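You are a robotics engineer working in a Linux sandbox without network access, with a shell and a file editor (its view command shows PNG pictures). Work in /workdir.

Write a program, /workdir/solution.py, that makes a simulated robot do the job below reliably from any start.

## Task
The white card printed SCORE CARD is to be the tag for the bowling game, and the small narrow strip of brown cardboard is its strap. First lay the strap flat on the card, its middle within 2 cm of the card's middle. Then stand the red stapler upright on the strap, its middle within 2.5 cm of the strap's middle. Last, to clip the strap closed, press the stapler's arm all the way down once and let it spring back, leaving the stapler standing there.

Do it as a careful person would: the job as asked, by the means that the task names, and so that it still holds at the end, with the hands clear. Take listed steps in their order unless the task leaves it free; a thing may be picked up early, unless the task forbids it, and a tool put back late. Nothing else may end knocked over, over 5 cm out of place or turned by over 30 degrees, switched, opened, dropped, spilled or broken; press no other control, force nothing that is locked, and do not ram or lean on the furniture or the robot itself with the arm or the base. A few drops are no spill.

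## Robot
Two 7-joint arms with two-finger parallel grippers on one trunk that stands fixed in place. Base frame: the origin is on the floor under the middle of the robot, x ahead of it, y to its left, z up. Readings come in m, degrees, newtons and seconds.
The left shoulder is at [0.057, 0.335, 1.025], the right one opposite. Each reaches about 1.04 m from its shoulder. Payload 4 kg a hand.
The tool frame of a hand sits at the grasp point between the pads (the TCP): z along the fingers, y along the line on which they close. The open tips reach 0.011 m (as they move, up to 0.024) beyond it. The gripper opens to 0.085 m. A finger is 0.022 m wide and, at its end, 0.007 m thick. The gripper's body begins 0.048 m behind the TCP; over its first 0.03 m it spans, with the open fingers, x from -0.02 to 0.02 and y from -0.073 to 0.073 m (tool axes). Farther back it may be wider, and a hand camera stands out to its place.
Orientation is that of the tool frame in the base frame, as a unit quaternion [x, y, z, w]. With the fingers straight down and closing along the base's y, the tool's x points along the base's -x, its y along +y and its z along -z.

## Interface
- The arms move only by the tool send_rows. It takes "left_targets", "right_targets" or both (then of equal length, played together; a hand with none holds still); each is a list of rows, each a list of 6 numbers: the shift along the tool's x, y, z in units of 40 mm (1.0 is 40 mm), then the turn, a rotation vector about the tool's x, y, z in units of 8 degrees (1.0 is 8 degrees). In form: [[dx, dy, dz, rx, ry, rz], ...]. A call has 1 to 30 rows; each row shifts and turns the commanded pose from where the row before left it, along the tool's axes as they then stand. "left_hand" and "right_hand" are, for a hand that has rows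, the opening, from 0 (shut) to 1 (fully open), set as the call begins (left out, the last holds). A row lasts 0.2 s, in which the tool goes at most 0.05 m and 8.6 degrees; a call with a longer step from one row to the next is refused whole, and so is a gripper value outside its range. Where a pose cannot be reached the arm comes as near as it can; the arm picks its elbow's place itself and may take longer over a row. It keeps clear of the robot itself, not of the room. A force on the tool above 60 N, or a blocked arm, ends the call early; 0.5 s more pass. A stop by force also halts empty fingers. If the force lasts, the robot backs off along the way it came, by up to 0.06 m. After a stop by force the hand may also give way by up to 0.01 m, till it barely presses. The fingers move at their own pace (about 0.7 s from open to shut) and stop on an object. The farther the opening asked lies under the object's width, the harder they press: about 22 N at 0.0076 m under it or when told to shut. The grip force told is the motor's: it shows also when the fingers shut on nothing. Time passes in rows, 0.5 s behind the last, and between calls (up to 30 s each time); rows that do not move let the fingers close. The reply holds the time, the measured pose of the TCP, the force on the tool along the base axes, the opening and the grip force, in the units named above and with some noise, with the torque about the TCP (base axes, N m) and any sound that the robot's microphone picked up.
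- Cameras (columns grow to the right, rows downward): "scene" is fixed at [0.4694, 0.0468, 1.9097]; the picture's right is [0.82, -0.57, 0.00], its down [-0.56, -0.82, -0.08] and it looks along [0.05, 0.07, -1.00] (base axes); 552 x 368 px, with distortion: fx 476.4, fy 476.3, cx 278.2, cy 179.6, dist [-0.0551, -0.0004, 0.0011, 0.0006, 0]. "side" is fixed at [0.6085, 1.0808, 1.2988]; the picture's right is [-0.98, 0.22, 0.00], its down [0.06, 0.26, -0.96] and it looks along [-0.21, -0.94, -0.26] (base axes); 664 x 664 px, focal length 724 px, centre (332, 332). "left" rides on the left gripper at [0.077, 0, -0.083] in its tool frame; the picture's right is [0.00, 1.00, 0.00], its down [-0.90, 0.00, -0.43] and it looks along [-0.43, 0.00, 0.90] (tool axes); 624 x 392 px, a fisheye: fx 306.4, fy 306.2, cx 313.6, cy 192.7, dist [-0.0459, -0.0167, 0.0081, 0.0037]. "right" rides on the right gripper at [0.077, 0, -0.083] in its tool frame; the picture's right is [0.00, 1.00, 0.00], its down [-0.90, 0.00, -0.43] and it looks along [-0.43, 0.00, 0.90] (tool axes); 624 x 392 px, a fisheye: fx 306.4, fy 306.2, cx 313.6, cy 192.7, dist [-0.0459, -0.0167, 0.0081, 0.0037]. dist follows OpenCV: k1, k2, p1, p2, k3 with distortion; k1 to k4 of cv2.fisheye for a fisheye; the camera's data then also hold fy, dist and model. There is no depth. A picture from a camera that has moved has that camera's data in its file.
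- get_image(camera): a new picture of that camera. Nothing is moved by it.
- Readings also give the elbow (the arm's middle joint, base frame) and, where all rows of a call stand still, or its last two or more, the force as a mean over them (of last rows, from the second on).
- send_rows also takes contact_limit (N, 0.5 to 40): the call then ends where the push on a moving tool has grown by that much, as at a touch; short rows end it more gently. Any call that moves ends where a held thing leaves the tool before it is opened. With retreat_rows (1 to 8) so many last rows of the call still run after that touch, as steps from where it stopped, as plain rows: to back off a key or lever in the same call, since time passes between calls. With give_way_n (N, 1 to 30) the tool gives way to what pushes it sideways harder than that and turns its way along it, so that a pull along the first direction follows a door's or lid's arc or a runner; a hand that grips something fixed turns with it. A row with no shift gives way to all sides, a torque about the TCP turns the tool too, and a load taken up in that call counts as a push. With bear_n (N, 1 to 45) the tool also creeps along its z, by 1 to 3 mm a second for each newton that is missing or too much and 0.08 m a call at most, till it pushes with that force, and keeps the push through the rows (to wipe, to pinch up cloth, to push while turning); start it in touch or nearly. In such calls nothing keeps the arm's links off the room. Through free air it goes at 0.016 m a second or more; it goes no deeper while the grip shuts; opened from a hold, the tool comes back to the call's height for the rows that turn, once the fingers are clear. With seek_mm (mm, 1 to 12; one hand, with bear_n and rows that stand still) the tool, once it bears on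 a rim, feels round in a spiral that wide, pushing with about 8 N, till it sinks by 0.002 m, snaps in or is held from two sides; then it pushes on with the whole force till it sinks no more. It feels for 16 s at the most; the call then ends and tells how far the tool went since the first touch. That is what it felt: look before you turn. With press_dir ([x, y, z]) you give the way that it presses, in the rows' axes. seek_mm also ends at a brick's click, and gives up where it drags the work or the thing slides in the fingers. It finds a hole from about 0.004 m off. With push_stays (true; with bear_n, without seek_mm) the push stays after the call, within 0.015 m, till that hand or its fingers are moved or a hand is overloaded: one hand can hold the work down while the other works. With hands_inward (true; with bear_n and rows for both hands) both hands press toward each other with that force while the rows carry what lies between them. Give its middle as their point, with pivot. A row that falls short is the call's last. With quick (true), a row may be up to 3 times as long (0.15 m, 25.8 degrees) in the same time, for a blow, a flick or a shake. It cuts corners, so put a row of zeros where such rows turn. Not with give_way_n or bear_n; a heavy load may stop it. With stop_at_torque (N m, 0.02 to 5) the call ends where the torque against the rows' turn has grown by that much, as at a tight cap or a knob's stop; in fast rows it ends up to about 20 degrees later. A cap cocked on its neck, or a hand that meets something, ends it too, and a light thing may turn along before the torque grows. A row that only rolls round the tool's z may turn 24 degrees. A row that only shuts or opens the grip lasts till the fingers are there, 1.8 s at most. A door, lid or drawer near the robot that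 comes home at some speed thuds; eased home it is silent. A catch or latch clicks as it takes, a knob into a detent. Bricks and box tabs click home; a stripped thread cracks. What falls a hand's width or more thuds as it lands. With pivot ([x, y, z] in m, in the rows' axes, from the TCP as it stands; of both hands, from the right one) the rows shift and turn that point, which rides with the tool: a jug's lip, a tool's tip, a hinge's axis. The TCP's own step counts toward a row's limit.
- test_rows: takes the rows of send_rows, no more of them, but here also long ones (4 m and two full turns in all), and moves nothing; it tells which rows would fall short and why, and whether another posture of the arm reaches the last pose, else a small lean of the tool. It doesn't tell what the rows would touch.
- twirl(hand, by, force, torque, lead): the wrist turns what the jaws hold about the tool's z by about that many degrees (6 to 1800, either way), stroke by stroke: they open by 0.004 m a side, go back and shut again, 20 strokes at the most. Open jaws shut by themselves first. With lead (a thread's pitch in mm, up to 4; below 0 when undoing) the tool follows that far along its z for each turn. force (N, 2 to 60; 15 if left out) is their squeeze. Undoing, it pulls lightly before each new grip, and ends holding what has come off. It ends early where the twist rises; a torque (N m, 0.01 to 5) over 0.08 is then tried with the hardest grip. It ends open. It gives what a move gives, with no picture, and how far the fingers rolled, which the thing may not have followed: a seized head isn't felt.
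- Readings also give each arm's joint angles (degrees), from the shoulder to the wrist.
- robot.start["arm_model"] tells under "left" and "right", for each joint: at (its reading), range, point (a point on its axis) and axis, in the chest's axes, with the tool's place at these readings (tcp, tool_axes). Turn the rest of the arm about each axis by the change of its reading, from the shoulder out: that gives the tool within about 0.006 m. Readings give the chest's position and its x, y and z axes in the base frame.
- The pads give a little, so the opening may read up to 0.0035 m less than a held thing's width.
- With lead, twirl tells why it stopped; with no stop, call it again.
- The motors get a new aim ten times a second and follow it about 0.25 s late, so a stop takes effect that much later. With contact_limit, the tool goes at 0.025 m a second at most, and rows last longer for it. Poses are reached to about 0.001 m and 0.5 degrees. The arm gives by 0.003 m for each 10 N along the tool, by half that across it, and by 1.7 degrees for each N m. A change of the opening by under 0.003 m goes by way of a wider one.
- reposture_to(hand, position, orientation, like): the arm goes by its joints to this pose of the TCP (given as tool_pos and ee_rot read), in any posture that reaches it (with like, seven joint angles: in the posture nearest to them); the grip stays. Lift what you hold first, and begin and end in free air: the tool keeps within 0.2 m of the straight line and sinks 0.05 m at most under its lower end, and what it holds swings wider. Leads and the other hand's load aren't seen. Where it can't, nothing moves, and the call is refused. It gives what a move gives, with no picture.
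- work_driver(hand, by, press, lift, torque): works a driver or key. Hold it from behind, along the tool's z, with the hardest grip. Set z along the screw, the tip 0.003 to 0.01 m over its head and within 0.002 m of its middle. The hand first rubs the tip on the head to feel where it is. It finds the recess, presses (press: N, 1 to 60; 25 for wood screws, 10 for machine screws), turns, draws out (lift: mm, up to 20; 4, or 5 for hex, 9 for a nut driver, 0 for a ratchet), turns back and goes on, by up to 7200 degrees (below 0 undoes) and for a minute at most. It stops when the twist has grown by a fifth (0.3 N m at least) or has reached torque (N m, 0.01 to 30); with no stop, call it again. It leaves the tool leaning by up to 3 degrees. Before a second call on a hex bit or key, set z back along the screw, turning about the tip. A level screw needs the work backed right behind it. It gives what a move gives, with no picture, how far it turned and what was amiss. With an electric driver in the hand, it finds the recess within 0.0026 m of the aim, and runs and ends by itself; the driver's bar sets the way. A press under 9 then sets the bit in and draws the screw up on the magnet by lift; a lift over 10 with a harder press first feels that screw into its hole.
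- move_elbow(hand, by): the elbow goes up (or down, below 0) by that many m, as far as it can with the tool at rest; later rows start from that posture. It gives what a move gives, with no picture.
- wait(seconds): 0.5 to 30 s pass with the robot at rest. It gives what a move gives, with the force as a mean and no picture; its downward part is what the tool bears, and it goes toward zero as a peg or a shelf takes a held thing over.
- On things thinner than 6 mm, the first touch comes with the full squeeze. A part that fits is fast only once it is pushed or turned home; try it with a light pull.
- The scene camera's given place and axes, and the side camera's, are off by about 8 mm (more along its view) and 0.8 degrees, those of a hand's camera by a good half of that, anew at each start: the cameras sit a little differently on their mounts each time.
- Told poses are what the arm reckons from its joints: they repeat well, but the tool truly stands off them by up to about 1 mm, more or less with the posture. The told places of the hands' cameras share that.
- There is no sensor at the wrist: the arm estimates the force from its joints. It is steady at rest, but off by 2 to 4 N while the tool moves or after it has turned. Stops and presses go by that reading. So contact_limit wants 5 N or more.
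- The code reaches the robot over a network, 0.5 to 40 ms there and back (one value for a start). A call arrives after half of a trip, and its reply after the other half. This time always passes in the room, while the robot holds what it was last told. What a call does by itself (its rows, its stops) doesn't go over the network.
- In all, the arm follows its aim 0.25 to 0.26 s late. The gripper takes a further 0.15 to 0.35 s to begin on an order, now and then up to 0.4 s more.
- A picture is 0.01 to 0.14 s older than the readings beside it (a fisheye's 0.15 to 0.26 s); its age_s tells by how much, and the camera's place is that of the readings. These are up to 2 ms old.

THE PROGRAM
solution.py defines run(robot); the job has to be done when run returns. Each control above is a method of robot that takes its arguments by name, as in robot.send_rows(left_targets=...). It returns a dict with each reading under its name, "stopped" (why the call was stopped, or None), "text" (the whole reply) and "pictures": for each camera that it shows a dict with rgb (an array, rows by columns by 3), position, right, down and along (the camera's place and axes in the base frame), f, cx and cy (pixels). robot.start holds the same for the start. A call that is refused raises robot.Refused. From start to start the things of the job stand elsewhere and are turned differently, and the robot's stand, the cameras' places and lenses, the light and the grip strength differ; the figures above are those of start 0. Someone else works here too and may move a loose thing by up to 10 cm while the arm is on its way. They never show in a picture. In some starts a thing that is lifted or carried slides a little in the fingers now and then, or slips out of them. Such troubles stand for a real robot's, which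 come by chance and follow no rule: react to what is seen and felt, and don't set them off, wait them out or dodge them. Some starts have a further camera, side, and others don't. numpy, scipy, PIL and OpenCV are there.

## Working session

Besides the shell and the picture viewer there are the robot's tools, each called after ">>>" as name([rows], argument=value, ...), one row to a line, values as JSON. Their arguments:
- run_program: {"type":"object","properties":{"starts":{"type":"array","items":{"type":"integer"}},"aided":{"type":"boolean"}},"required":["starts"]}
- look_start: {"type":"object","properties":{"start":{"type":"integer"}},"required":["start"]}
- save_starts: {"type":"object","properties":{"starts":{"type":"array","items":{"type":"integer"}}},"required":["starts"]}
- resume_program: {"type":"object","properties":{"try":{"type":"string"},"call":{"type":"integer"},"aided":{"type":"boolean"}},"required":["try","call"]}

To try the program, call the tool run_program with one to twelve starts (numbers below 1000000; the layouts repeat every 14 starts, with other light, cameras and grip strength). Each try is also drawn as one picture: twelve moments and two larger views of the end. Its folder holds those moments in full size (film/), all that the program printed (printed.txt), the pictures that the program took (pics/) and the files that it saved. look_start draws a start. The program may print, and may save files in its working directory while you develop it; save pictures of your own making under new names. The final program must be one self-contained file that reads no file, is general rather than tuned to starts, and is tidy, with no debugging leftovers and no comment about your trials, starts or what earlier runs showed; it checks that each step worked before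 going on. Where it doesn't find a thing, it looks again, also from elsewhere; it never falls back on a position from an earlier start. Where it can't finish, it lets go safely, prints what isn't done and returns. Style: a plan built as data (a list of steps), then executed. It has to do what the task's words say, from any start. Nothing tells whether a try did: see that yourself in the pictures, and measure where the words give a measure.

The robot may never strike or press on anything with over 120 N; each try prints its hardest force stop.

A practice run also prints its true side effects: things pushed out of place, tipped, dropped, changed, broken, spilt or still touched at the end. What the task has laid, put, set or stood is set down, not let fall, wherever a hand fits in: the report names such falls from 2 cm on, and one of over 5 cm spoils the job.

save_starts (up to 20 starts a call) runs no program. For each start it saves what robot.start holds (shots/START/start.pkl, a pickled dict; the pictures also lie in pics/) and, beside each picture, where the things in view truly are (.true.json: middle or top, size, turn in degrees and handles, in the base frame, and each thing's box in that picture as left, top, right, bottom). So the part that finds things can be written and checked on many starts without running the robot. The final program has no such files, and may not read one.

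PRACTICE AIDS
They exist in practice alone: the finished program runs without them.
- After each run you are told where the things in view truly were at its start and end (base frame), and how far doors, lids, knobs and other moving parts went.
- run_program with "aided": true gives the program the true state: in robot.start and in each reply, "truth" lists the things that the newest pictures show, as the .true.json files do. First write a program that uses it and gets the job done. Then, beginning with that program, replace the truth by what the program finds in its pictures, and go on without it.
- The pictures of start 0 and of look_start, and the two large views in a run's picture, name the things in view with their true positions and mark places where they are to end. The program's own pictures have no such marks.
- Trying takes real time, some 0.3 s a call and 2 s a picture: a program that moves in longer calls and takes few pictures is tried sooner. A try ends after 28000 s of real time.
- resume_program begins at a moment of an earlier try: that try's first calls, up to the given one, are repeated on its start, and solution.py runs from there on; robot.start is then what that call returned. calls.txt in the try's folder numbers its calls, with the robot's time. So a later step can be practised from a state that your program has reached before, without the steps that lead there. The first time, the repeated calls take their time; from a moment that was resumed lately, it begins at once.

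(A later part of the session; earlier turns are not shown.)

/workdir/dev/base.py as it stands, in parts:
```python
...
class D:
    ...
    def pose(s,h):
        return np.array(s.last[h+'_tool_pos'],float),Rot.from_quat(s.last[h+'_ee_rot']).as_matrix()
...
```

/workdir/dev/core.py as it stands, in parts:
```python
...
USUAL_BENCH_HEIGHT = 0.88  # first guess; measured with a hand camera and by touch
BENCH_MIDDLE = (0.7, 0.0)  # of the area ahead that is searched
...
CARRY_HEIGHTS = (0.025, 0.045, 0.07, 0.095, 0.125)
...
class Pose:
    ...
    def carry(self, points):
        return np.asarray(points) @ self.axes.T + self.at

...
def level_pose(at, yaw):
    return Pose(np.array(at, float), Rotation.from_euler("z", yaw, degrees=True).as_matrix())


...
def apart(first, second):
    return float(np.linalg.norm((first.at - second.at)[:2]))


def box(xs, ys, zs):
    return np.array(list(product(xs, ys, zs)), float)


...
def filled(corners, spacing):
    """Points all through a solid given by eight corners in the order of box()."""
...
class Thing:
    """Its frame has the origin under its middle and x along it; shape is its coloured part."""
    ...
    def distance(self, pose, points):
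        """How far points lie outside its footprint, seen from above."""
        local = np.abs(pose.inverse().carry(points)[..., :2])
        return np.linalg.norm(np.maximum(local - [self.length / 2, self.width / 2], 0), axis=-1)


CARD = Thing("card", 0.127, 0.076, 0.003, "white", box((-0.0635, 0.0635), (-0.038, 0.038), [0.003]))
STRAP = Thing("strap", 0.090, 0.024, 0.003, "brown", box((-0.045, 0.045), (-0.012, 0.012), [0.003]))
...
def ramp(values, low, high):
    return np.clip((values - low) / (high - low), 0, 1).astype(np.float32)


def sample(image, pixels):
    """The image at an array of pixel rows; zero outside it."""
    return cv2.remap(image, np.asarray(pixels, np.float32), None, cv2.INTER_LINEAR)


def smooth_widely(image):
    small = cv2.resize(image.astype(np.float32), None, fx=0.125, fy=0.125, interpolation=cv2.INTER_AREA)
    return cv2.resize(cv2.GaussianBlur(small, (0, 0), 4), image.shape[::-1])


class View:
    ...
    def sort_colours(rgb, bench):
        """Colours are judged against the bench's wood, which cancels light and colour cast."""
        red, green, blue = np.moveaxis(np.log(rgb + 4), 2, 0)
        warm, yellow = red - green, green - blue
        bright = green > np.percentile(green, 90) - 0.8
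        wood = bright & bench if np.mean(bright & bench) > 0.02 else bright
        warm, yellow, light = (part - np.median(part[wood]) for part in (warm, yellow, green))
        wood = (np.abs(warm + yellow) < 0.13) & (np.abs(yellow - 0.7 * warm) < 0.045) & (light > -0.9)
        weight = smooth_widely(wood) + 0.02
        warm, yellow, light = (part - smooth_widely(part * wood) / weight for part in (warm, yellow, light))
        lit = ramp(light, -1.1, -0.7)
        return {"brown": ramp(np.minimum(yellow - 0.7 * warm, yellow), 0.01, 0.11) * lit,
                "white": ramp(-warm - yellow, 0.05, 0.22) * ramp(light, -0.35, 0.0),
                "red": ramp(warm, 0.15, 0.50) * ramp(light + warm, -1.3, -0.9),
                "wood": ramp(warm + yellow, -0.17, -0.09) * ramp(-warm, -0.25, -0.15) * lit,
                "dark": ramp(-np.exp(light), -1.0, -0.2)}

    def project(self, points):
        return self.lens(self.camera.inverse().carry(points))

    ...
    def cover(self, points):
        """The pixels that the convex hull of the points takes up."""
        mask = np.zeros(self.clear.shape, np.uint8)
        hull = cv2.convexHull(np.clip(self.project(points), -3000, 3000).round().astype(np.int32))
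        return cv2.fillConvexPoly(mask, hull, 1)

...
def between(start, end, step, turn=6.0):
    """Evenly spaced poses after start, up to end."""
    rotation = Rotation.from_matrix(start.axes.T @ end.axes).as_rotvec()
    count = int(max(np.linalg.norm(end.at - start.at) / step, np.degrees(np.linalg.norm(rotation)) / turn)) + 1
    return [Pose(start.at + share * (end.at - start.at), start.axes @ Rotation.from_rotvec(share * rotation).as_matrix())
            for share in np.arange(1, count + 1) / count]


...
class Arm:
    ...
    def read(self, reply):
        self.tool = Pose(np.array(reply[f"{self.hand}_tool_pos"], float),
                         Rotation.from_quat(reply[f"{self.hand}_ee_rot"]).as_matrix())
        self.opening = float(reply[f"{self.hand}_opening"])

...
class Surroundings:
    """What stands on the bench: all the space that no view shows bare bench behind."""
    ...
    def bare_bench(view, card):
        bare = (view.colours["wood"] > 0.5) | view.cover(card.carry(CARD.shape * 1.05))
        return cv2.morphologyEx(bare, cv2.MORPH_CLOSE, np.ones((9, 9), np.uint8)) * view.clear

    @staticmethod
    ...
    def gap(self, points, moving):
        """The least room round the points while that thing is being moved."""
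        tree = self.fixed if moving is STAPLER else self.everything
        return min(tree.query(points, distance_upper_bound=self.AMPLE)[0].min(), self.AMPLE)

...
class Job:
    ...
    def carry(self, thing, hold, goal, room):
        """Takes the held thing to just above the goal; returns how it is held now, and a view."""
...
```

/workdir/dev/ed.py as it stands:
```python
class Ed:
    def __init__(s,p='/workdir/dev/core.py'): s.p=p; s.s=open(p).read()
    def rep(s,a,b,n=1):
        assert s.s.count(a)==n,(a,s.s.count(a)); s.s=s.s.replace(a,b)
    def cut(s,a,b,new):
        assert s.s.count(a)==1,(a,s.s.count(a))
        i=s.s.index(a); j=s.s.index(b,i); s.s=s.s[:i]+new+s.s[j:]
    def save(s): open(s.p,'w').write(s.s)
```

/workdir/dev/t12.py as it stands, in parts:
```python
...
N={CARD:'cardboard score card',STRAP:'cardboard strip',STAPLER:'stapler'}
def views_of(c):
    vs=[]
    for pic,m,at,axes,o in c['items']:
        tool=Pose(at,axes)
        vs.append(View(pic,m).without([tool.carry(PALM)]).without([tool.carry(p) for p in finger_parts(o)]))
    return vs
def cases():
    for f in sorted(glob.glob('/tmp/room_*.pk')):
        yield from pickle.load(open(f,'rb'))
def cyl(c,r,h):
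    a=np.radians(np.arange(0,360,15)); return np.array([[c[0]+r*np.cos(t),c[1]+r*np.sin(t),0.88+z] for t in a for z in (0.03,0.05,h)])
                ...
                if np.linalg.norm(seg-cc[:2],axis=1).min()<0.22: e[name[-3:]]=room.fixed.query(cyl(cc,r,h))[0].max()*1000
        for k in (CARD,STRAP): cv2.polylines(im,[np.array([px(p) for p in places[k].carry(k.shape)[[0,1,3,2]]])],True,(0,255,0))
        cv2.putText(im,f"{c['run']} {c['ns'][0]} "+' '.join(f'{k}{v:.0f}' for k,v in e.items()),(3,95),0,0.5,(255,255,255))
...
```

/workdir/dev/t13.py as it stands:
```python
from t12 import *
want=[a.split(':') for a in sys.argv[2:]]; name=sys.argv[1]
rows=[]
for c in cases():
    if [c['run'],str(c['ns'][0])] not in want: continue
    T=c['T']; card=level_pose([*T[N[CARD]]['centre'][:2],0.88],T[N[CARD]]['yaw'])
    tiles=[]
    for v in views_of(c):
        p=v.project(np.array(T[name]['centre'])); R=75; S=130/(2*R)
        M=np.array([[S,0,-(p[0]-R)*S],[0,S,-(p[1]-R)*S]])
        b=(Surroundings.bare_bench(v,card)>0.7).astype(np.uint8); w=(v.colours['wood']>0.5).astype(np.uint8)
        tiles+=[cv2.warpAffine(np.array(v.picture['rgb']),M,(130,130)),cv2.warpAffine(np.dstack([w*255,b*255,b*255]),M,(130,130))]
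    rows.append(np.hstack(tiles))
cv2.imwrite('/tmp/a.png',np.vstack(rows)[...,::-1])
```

View /tmp/a.png

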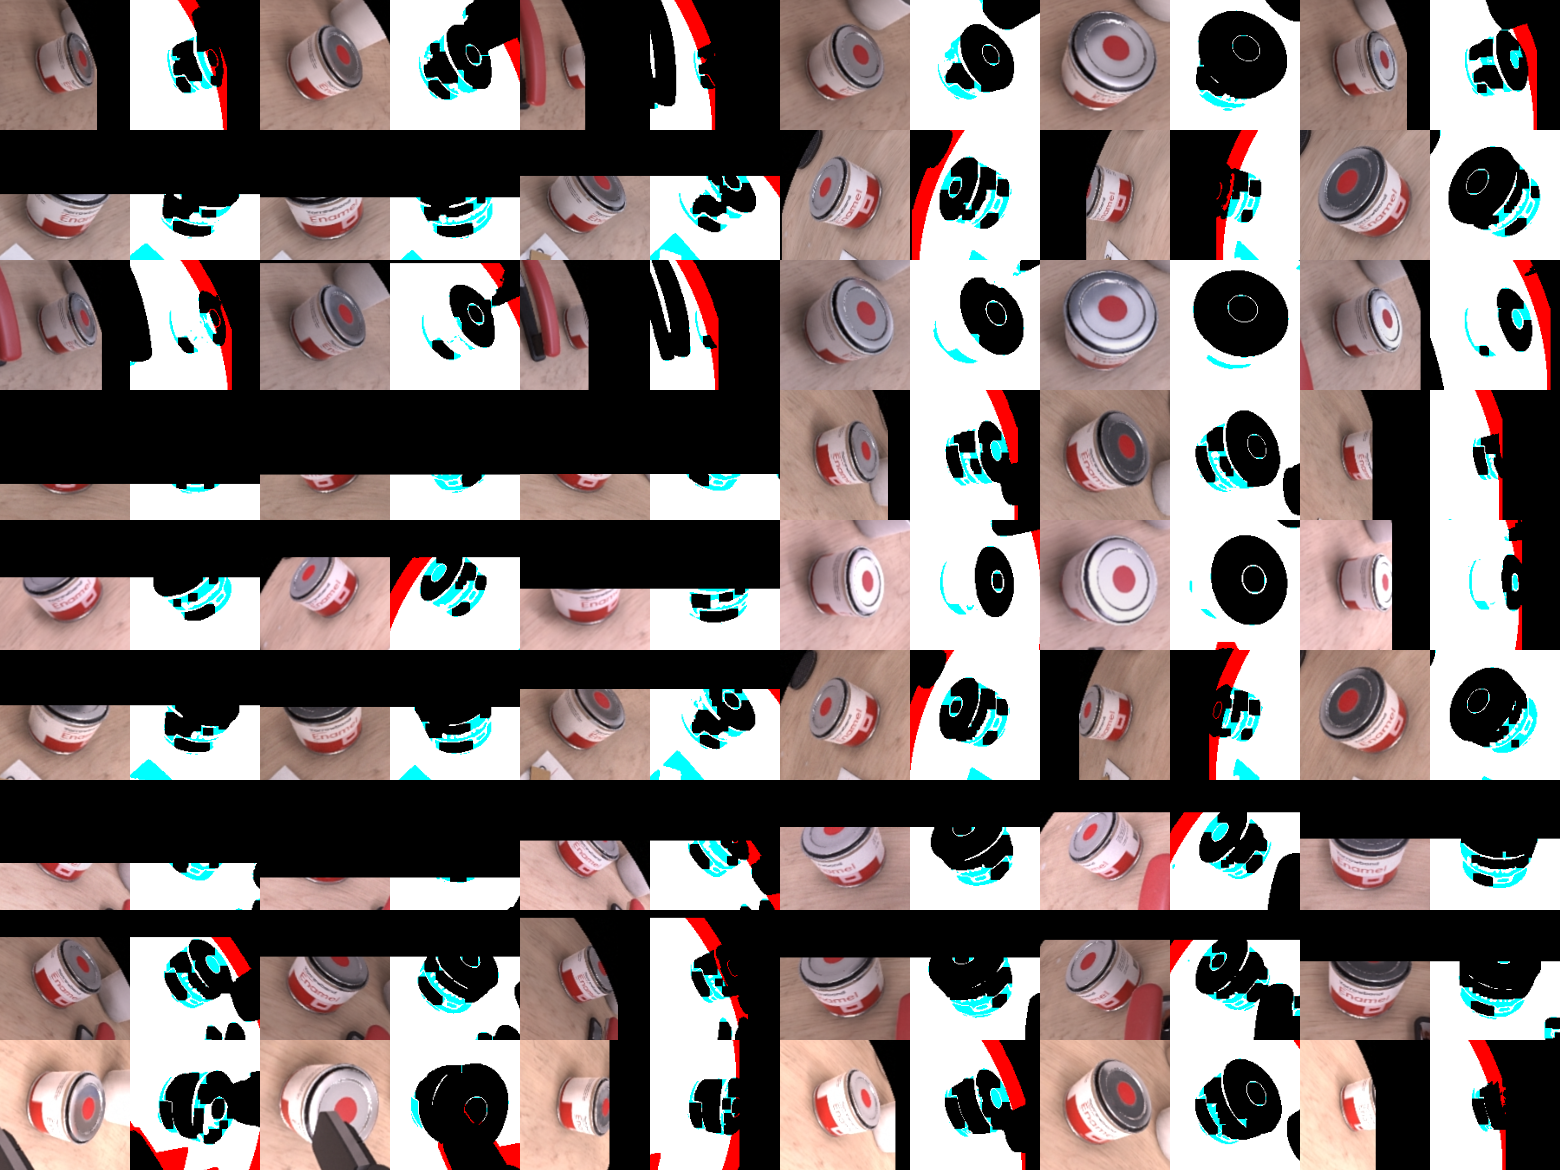

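```bash
cd /workdir && cat > dev/t14.py <<'E'
from t12 import *
def chans(v):
    rgb = cv2.GaussianBlur(np.asarray(v.picture["rgb"], np.float32), (0, 0), 0.7)
    bench = filled(box((-0.28, 0.28), (-0.6, 0.6), (0, 0)), 0.05) + [*BENCH_MIDDLE, USUAL_BENCH_HEIGHT]
    bench=v.cover(bench)*v.clear>0
    red, green, blue = np.moveaxis(np.log(rgb + 4), 2, 0)
    warm, yellow = red - green, green - blue
    bright = green > np.percentile(green, 90) - 0.8
    wood = bright & bench if np.mean(bright & bench) > 0.02 else bright
    warm, yellow, light = (part - np.median(part[wood]) for part in (warm, yellow, green))
    wood = (np.abs(warm + yellow) < 0.13) & (np.abs(yellow - 0.7 * warm) < 0.045) & (light > -0.9)
    weight = smooth_widely(wood) + 0.02
    g=warm+yellow
    warm, yellow, light = (part - smooth_widely(part * wood) / weight for part in (warm, yellow, light))
    return warm,yellow,light,g
if __name__=='__main__':
  want=[a.split(':') for a in sys.argv[1:]]
  rows=[]
  for c in cases():
    for w in want:
      if [c['run'],str(c['ns'][0])]!=w[:2]: continue
      v=views_of(c)[int(w[2])]; warm,yellow,light,g=chans(v)
      G=lambda a,s:np.dstack([np.clip(128+a/s*128,0,255).astype(np.uint8)]*3)
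      e=cv2.morphologyEx(light,cv2.MORPH_GRADIENT,np.ones((3,3),np.uint8))
      rows.append(cv2.resize(np.hstack([np.array(v.picture['rgb']),G(g,0.15),G(warm+yellow,0.15),G(e-0.15,0.15)]),None,fx=.7,fy=.7,interpolation=cv2.INTER_AREA))
  cv2.imwrite('/tmp/a.png',np.vstack(rows)[...,::-1])
E
python dev/t14.py 012_start31:25:1 012_start31:25:5 009_start17:15:3 012_start36:15:3 009_start27:29:1
```

```text
(no output)
```

View /tmp/a.png

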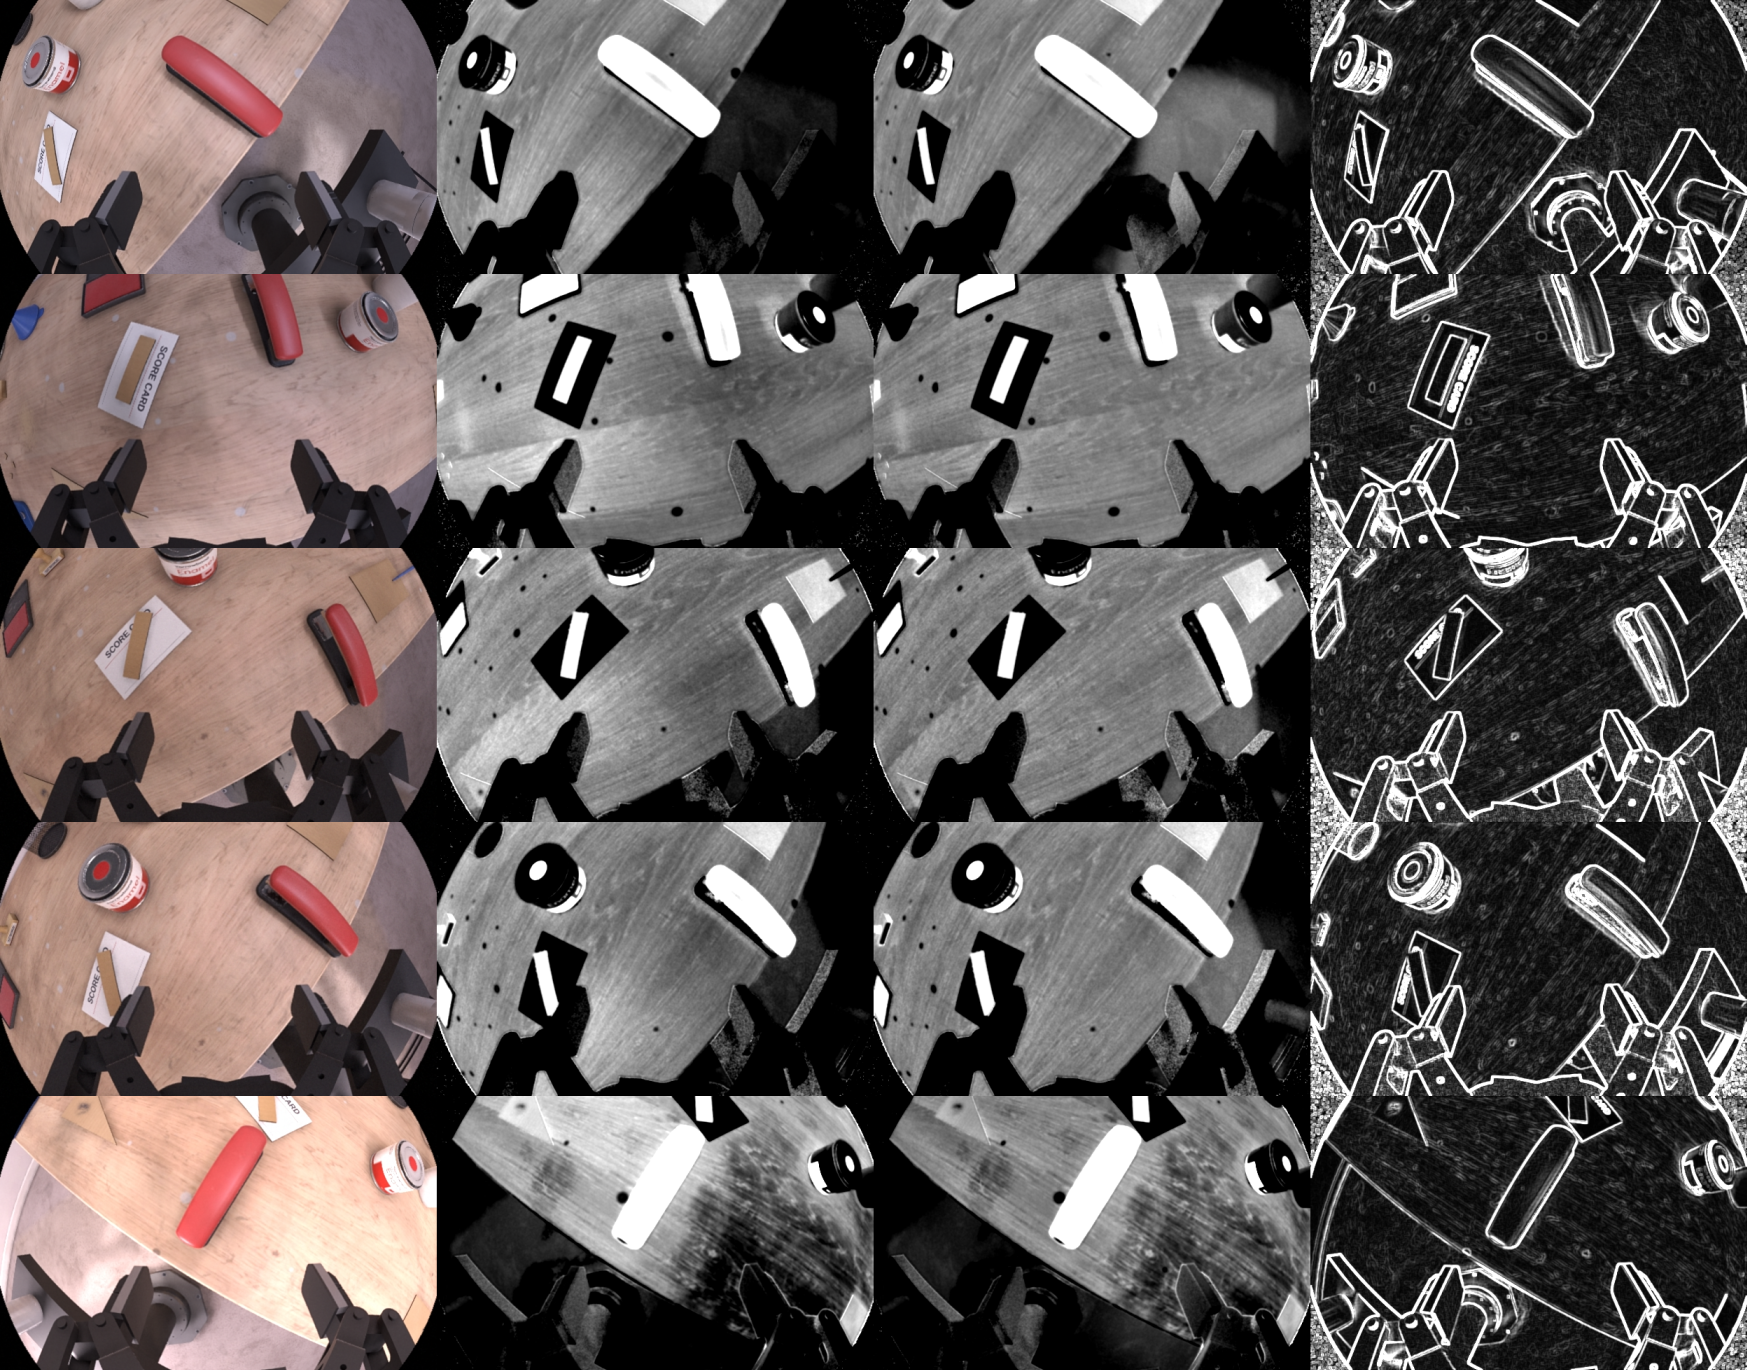

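```bash
cd /workdir && cp dev/core.py dev/core_v12.py && python - <<'E'
import sys; sys.path.insert(0,'dev')
from ed import Ed
e=Ed()
e.rep('''        lit = ramp(light, -1.1, -0.7)
''','''        lit = ramp(light, -1.1, -0.7)
        pallor = -warm - yellow - 0.10 * ramp(rgb[..., 0], 245, 254)  # wood pales where it is overexposed
        plain = cv2.morphologyEx(light, cv2.MORPH_GRADIENT, disc(3)) < 0.20
''')
e.rep('''"wood": ramp(warm + yellow, -0.17, -0.09) * ramp(-warm, -0.25, -0.15) * lit,''','''"wood": ((pallor < 0.075) & (warm < 0.15) & plain) * lit,''')
e.rep('''def sample(image''','''def disc(size):
    return cv2.getStructuringElement(cv2.MORPH_ELLIPSE, (size, size))


def sample(image''')
e.rep('''        bare = (view.colours["wood"] > 0.5) | view.cover(card.carry(CARD.shape * 1.05))
        return cv2.morphologyEx(bare, cv2.MORPH_CLOSE, np.ones((9, 9), np.uint8)) * view.clear
''','''        """Specks and lines count as bench, but not the wood-like gleams on a thing."""
        other = (view.colours["wood"] < 0.5) * (1 - view.cover(card.carry(CARD.shape * 1.08)))
        for operation, size in ((cv2.MORPH_CLOSE, 5), (cv2.MORPH_OPEN, 11), (cv2.MORPH_CLOSE, 21)):
            other = cv2.morphologyEx(other, operation, disc(size))
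        return (1 - other) * view.clear
''')
e.save()
E
time python dev/t12.py
```

```text
('009_start27', [29, 30, 31, 32, 33, 34]) {'tin': 21}
('008_start4', [16, 17, 18, 19, 20, 21]) {'tin': 18}
('012_start26', [15, 16, 17, 18, 19, 20]) {'tin': 11}
('012_start39', [18, 19, 20, 21, 22, 23]) {'tin': 7}
('012_start39', [4, 5, 6, 7, 8, 9]) {'tin': 7}
('007_start1', [13, 14, 15, 16, 17, 18]) {'tin': 6}
('012_start20', [27, 28, 29, 30, 31, 32]) {'tin': 6}
('008_start5', [21, 22, 23, 24, 25, 26]) {'tin': 6, 'mug': 3}
('008_start6', [21, 22, 23, 24, 25, 26]) {'tin': 5}
('012_start31', [25, 26, 27, 28, 29, 30]) {'tin': 5}
('008_start5', [13, 14, 15, 16, 17, 18]) {'tin': 5, 'mug': 3}
('011_start55', [29, 30, 31, 32, 33, 34]) {'tin': 5}
113 [ 3.17255099  3.73172408  5.10424971  6.94624403 20.74267148]
real	0m25.708s
user	0m24.944s
sys	0m1.516s
```

View /tmp/a.png

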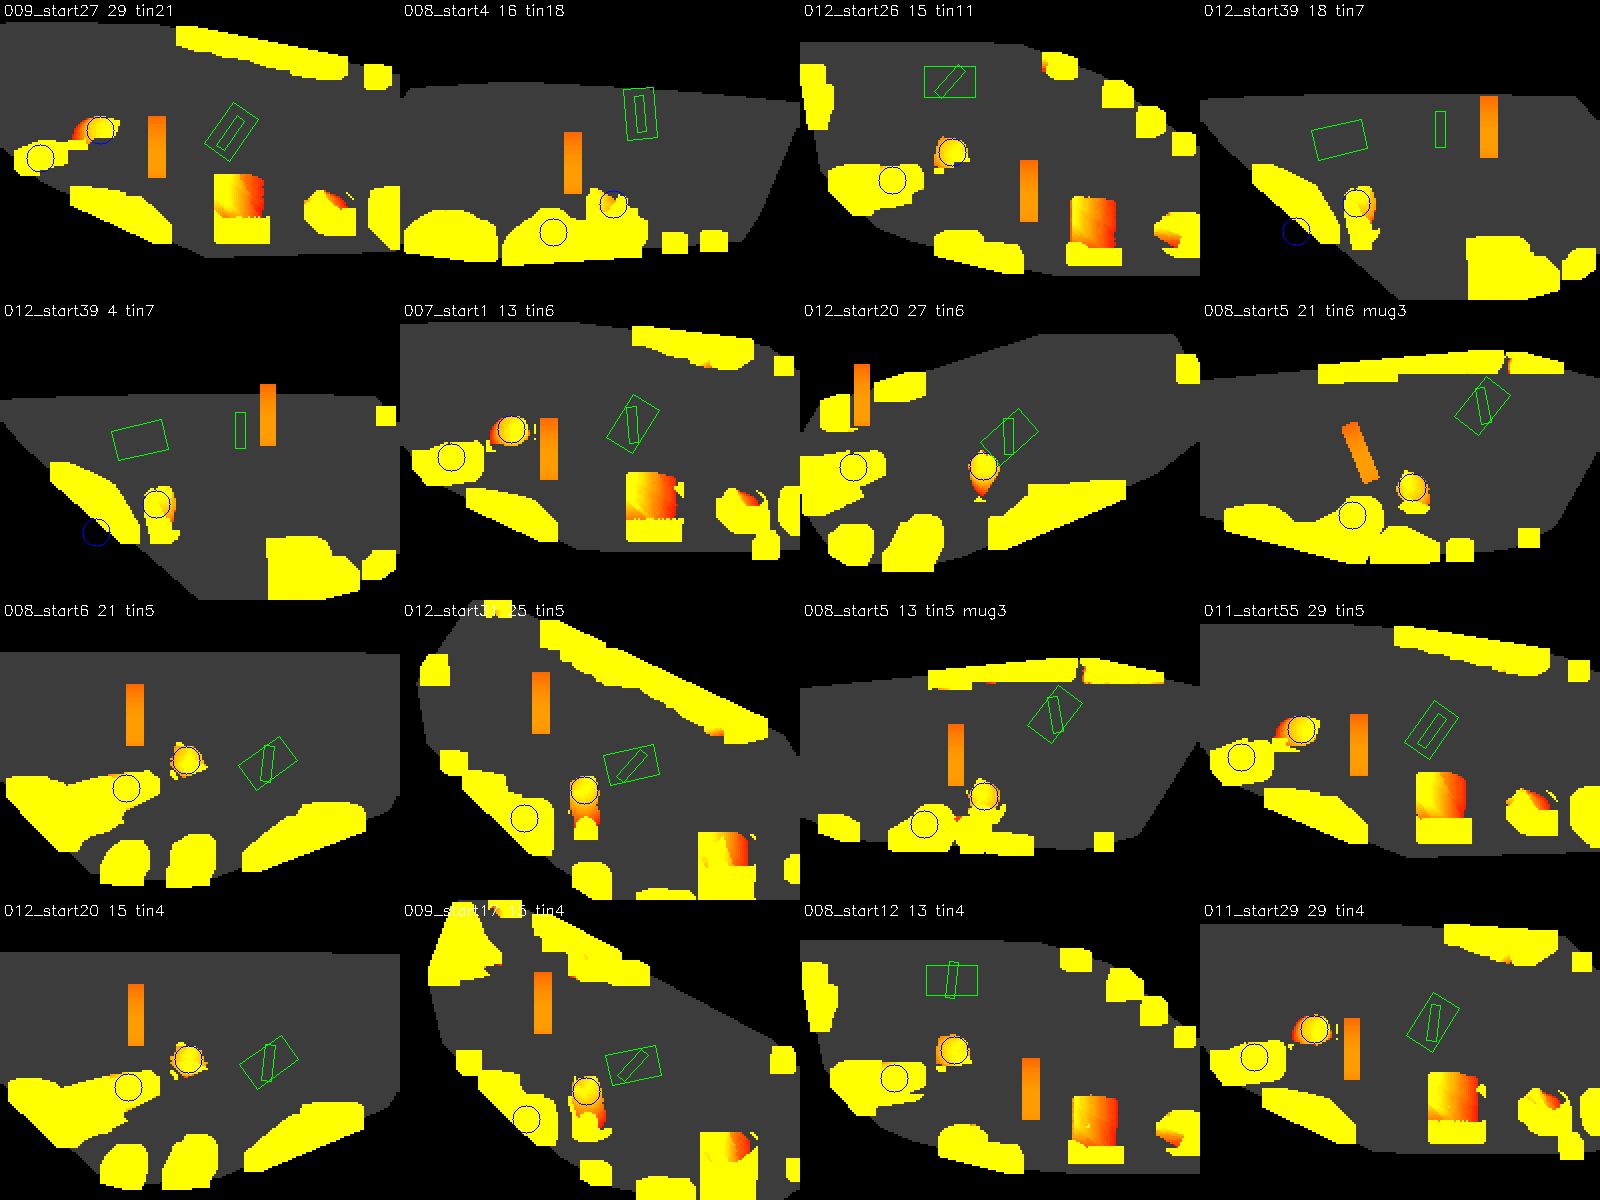

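```bash
cd /workdir && python - <<'E'
import sys; sys.path.insert(0,'dev')
from ed import Ed
e=Ed()
e.rep('''        weight = smooth_widely(wood) + 0.02
''','''        weight, pallor = smooth_widely(wood) + 0.02, -warm - yellow
''')
e.rep('''        pallor = -warm - yellow - 0.10 * ramp(rgb[..., 0], 245, 254)  # wood pales where it is overexposed
''','''        overexposed = ramp(rgb[..., 0], 240, 252)
        pallor = np.maximum(pallor - 0.015, -warm - yellow) - 0.11 * overexposed
''')
e.save()
s=open('dev/t12.py').read()
s=s.replace("        for k in (CARD,STRAP): cv2.poly","""        if os.environ.get('PH'):
            P=room.fixed.data; near=np.min([k.distance(places[k],P) for k in (CARD,STRAP) ]+[np.linalg.norm(P[:,None,:2]-seg[None]-[0.04,0],axis=2).min(1)-0.04],0)
            d=np.full(len(P),9.)
            for t in T.values():
                if 'size' in t and t['size'][2]>0.005 and t['name']!='stapler': d=np.minimum(d,Thing('',*t['size'],'',None).distance(level_pose(t['centre'],t['yaw']),P))
            e={'ph':200-1000*near[d>0.03].min()}
        for k in (CARD,STRAP): cv2.poly""")
open('dev/t12.py','w').write(s)
E
python dev/t12.py; cp /tmp/a.png /tmp/c.png; PH=1 python dev/t12.py; cp /tmp/a.png /tmp/d.png; python dev/t13.py 'small enamel tin' 009_start27:29 012_start26:15 008_start4:16
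```

```text
('008_start4', [16, 17, 18, 19, 20, 21]) {'tin': 18}
('012_start39', [18, 19, 20, 21, 22, 23]) {'tin': 7}
('009_start27', [29, 30, 31, 32, 33, 34]) {'tin': 7}
('012_start39', [4, 5, 6, 7, 8, 9]) {'tin': 7}
('007_start1', [13, 14, 15, 16, 17, 18]) {'tin': 6}
('012_start20', [27, 28, 29, 30, 31, 32]) {'tin': 6}
('008_start5', [21, 22, 23, 24, 25, 26]) {'tin': 6, 'mug': 3}
('012_start26', [15, 16, 17, 18, 19, 20]) {'tin': 5}
('008_start6', [21, 22, 23, 24, 25, 26]) {'tin': 5}
('012_start31', [25, 26, 27, 28, 29, 30]) {'tin': 5}
('008_start5', [13, 14, 15, 16, 17, 18]) {'tin': 5, 'mug': 3}
('011_start55', [29, 30, 31, 32, 33, 34]) {'tin': 5}
113 [ 3.10559688  3.69732016  5.10424971  6.18132686 18.02148702]
('007_start8', [13, 14, 15, 16, 17, 18]) {'ph': 200}
('012_start39', [7, 8, 9, 10, 11, 12]) {'ph': 200}
('008_start5', [1, 2, 3, 4, 5, 6]) {'ph': 191}
('008_start5', [21, 22, 23, 24, 25, 26]) {'ph': 190}
('008_start5', [13, 14, 15, 16, 17, 18]) {'ph': 188}
('012_start25', [4, 5, 6, 7, 8, 9]) {'ph': 163}
('012_start36', [15, 16, 17, 18, 19, 20]) {'ph': 155}
('011_start24', [24, 25, 26, 27, 28, 29]) {'ph': 150}
('011_start24', [15, 16, 17, 18, 19, 20]) {'ph': 149}
('012_start20', [1, 2, 3, 4, 5, 6]) {'ph': 149}
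('012_start39', [4, 5, 6, 7, 8, 9]) {'ph': 145}
('009_start24', [24, 25, 26, 27, 28, 29]) {'ph': 143}
113 [ 84.6708499  115.66562085 130.56900789 142.55529628 200.        ]
```

View /tmp/d.png

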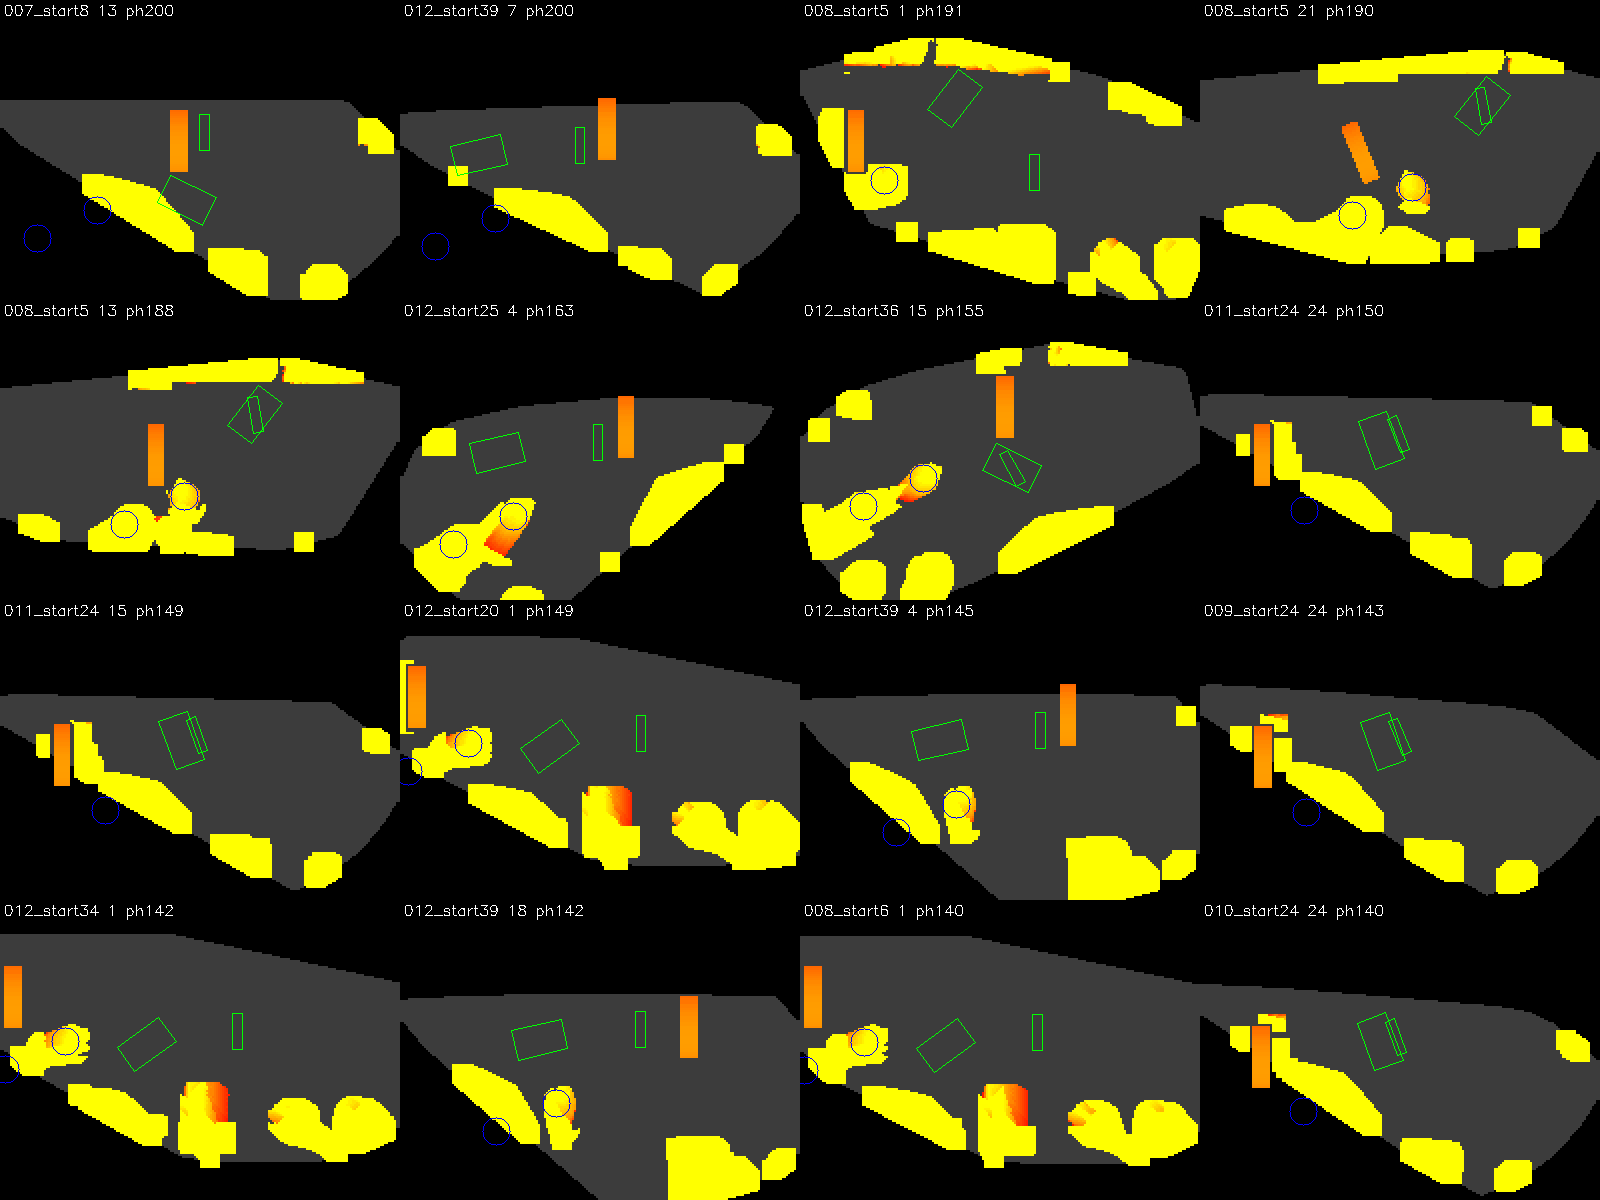

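View /tmp/a.png

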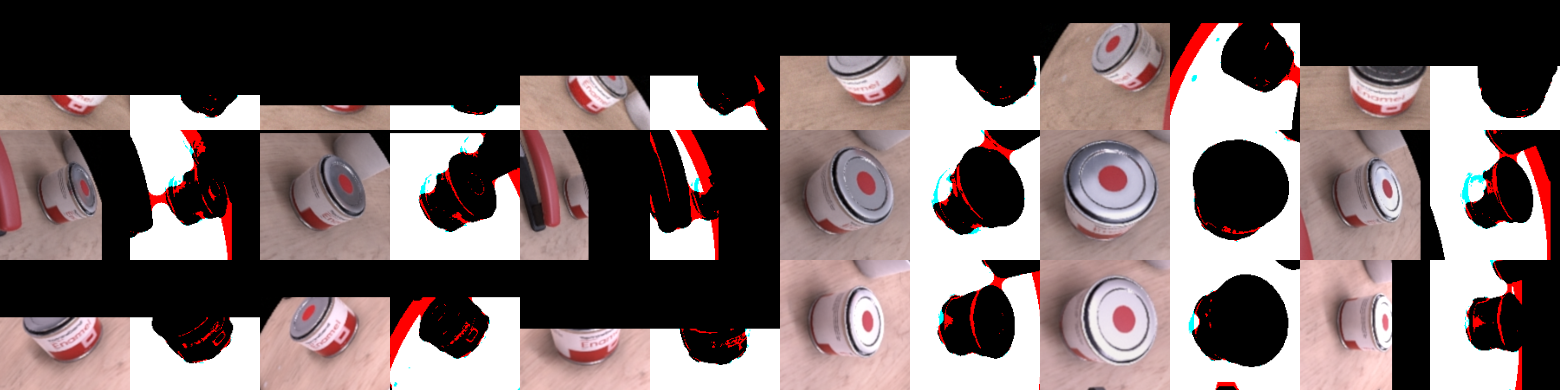

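```bash
cd /workdir && python - <<'E'
import sys; sys.path.insert(0,'dev')
from ed import Ed
e=Ed()
e.rep('''        taken = self.top & ~bare
''','''        past_front_edge = np.logical_or.accumulate(self.top, 0)
        taken = ~bare & past_front_edge & (cv2.dilate(self.top, disc(13)) > 0)
''')
e.rep('''cv2.connectedComponents(cv2.erode(bare.astype(np.uint8), np.ones((3, 3), np.uint8)))''','''cv2.connectedComponents(cv2.erode(bare.astype(np.uint8), disc(11)))''')
e.rep('''        return cv2.erode(top, np.ones((3, 3), np.uint8)) > 0
''','''        return cv2.dilate(top, disc(7))
''')
e.rep("    AMPLE = 0.02\n","    AMPLE = 0.03\n")
e.rep(">= room.AMPLE\n",">= 0.022\n")
e.rep('''    for height in CARRY_HEIGHTS:
''','''    for height, berth in product(CARRY_HEIGHTS, BERTHS):
''')
e.rep('''        needed = min([0.018] + [room.gap(end.carry(cloud), thing) - 0.002 for end in (first, last)])
''','''        end_gaps = {end: room.gap(end.carry(cloud), thing) - 0.002 for end in (first, last)}
''')
e.rep('''        @lru_cache(maxsize=None)
        def is_free(leg_start, leg_end):
            return all(room.gap(pose.carry(cloud), thing) >= needed for pose in between(leg_start, leg_end, 0.012))
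''','''        def has_room(pose):
            near_ends = (gap + 0.3 * max(apart(pose, end) - 0.08, 0) for end, gap in end_gaps.items())
            return room.gap(pose.carry(cloud), thing) >= min(berth, *near_ends)

        @lru_cache(maxsize=None)
        def is_free(leg_start, leg_end):
            return all(map(has_room, between(leg_start, leg_end, 0.012)))
''')
e.rep('''STRETCH = ''','''BERTHS = (0.028, 0.016)  # room kept round a load: liked, and least
STRETCH = ''')
e.save()
E
python dev/t12.py; cp /tmp/b.png /tmp/c.png; PH=1 python dev/t12.py; cp /tmp/a.png /tmp/d.png
cat > dev/t15.py <<'E'
from t12 import *
for c in cases():
    if (c['run'],c['ns'][0])!=('008_start4',16): continue
    T=c['T'];places={k:level_pose([*T[n]['centre'][:2],0.88],T[n]['yaw']+180) for k,n in N.items()}
    vs=views_of(c); room=Surroundings(vs,0.88,places)
    P=cyl(T['small enamel tin']['centre'],0.036,0.07); d=room.fixed.query(P)[0]; p=P[d.argmax()]; print(p,d.max(),T['small enamel tin'])
    for v in vs: print(v.project(p), sample(room.bare_bench(v,places[CARD]),v.project(p)[None,None]))
E
python dev/t15.py
```

```text
('008_start4', [16, 17, 18, 19, 20, 21]) {'tin': 18}
('012_start39', [18, 19, 20, 21, 22, 23]) {'tin': 7}
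('009_start27', [29, 30, 31, 32, 33, 34]) {'tin': 7}
('012_start39', [4, 5, 6, 7, 8, 9]) {'tin': 7}
('007_start1', [13, 14, 15, 16, 17, 18]) {'tin': 6}
('012_start20', [27, 28, 29, 30, 31, 32]) {'tin': 6}
('008_start5', [21, 22, 23, 24, 25, 26]) {'tin': 6, 'mug': 3}
('012_start26', [15, 16, 17, 18, 19, 20]) {'tin': 5}
('008_start6', [21, 22, 23, 24, 25, 26]) {'tin': 5}
('012_start31', [25, 26, 27, 28, 29, 30]) {'tin': 5}
('008_start5', [13, 14, 15, 16, 17, 18]) {'tin': 5, 'mug': 3}
('011_start55', [29, 30, 31, 32, 33, 34]) {'tin': 5}
113 [ 3.10559688  3.69732016  5.10424971  6.18132686 18.02148702]
('007_start8', [13, 14, 15, 16, 17, 18]) {'ph': 200}
('012_start39', [7, 8, 9, 10, 11, 12]) {'ph': 200}
('012_start25', [4, 5, 6, 7, 8, 9]) {'ph': 163}
('012_start36', [15, 16, 17, 18, 19, 20]) {'ph': 155}
('011_start24', [24, 25, 26, 27, 28, 29]) {'ph': 150}
('011_start24', [15, 16, 17, 18, 19, 20]) {'ph': 149}
('012_start20', [1, 2, 3, 4, 5, 6]) {'ph': 149}
('012_start39', [4, 5, 6, 7, 8, 9]) {'ph': 145}
('009_start24', [24, 25, 26, 27, 28, 29]) {'ph': 143}
('012_start34', [1, 2, 3, 4, 5, 6]) {'ph': 142}
('012_start39', [18, 19, 20, 21, 22, 23]) {'ph': 142}
('008_start6', [1, 2, 3, 4, 5, 6]) {'ph': 140}
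113 [ 83.48721835 114.80978428 129.20665975 140.364988   200.        ]
[ 0.684 -0.2    0.95 ] 0.018021487019404488 {'name': 'small enamel tin', 'centre': [0.72, -0.2, 0.915], 'size': [0.072, 0.072, 0.071], 'yaw': -90.0, 'tilt': 0, 'foot_top_z': [0.88, 0.951]}
[450.34524618 -34.74814283] [[0.]]
[332.06819997 -48.85488245] [[0.]]
[541.36742212  -7.59235954] [[0.]]
[163.11658067  25.53239531] [[1.]]
[66.56343555 70.39809434] [[1.]]
[317.20954105   9.56754939] [[0.]]
```

View /tmp/d.png

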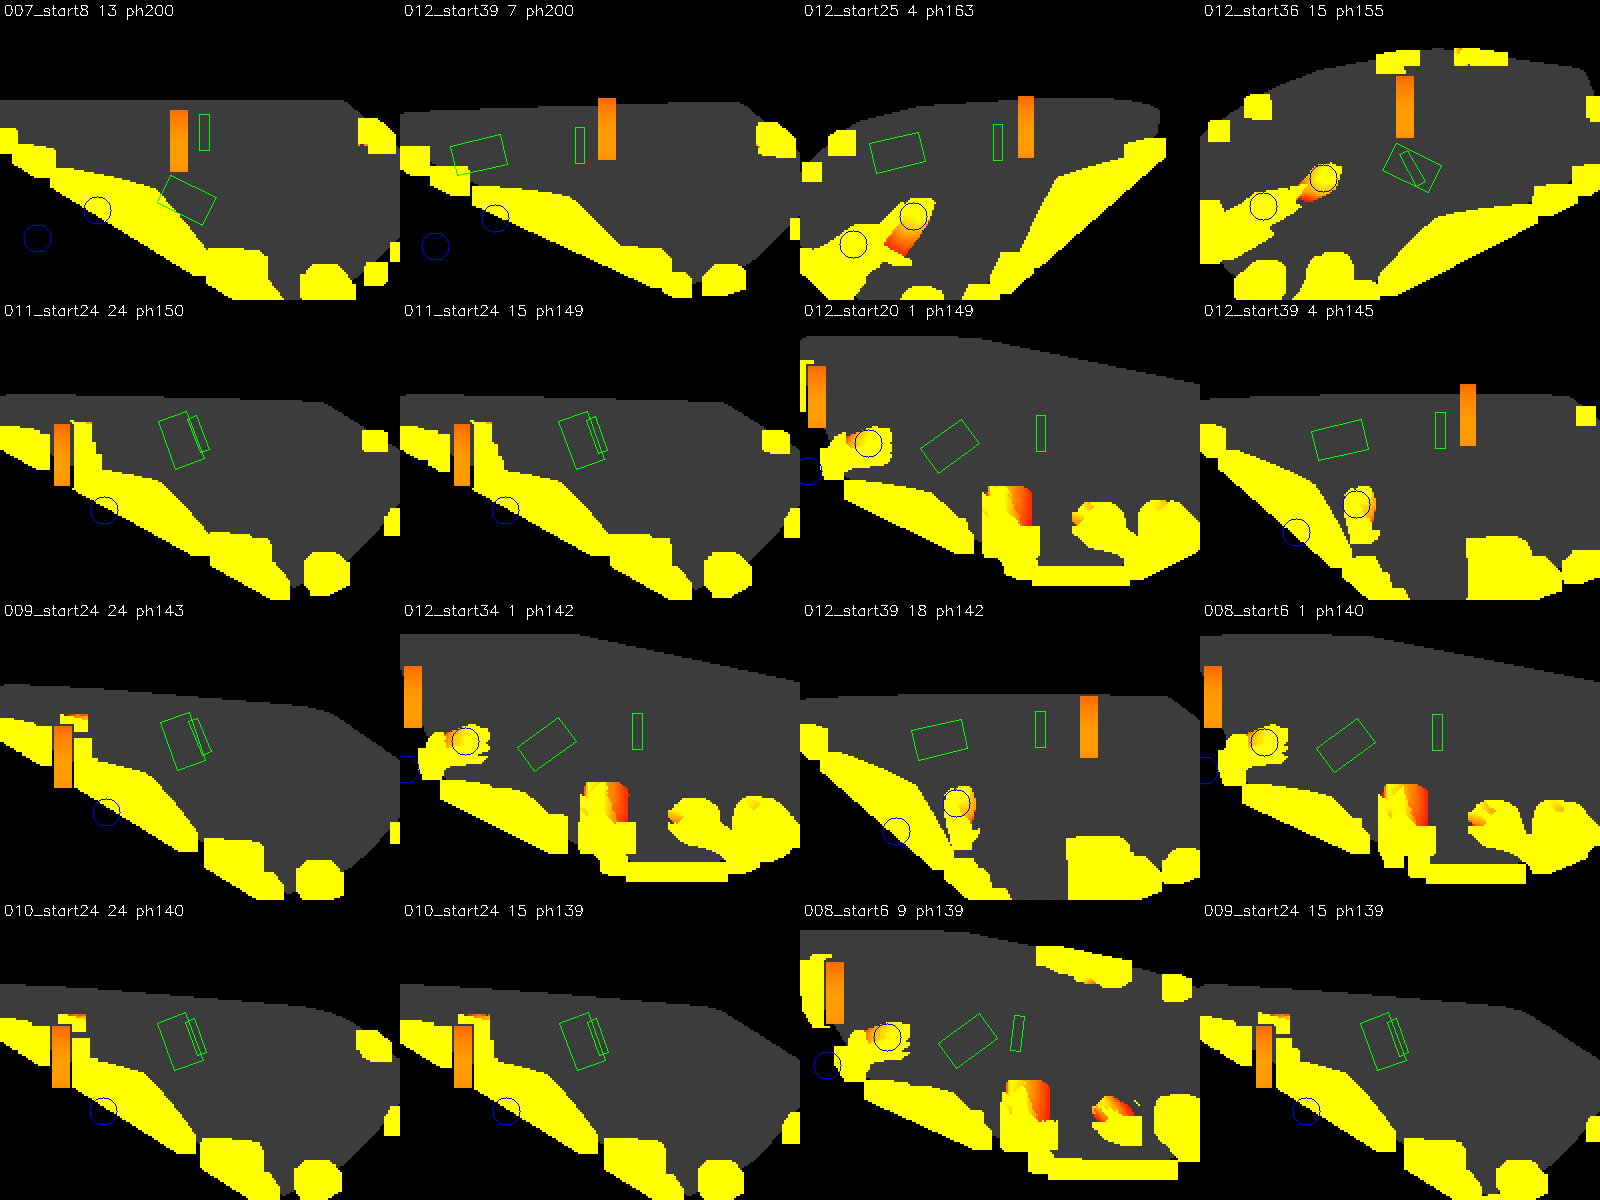

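```bash
cd /workdir && cat dev/core.py dev/harness.py > solution.py && python -c "import solution"
```

```text
(no output)
```

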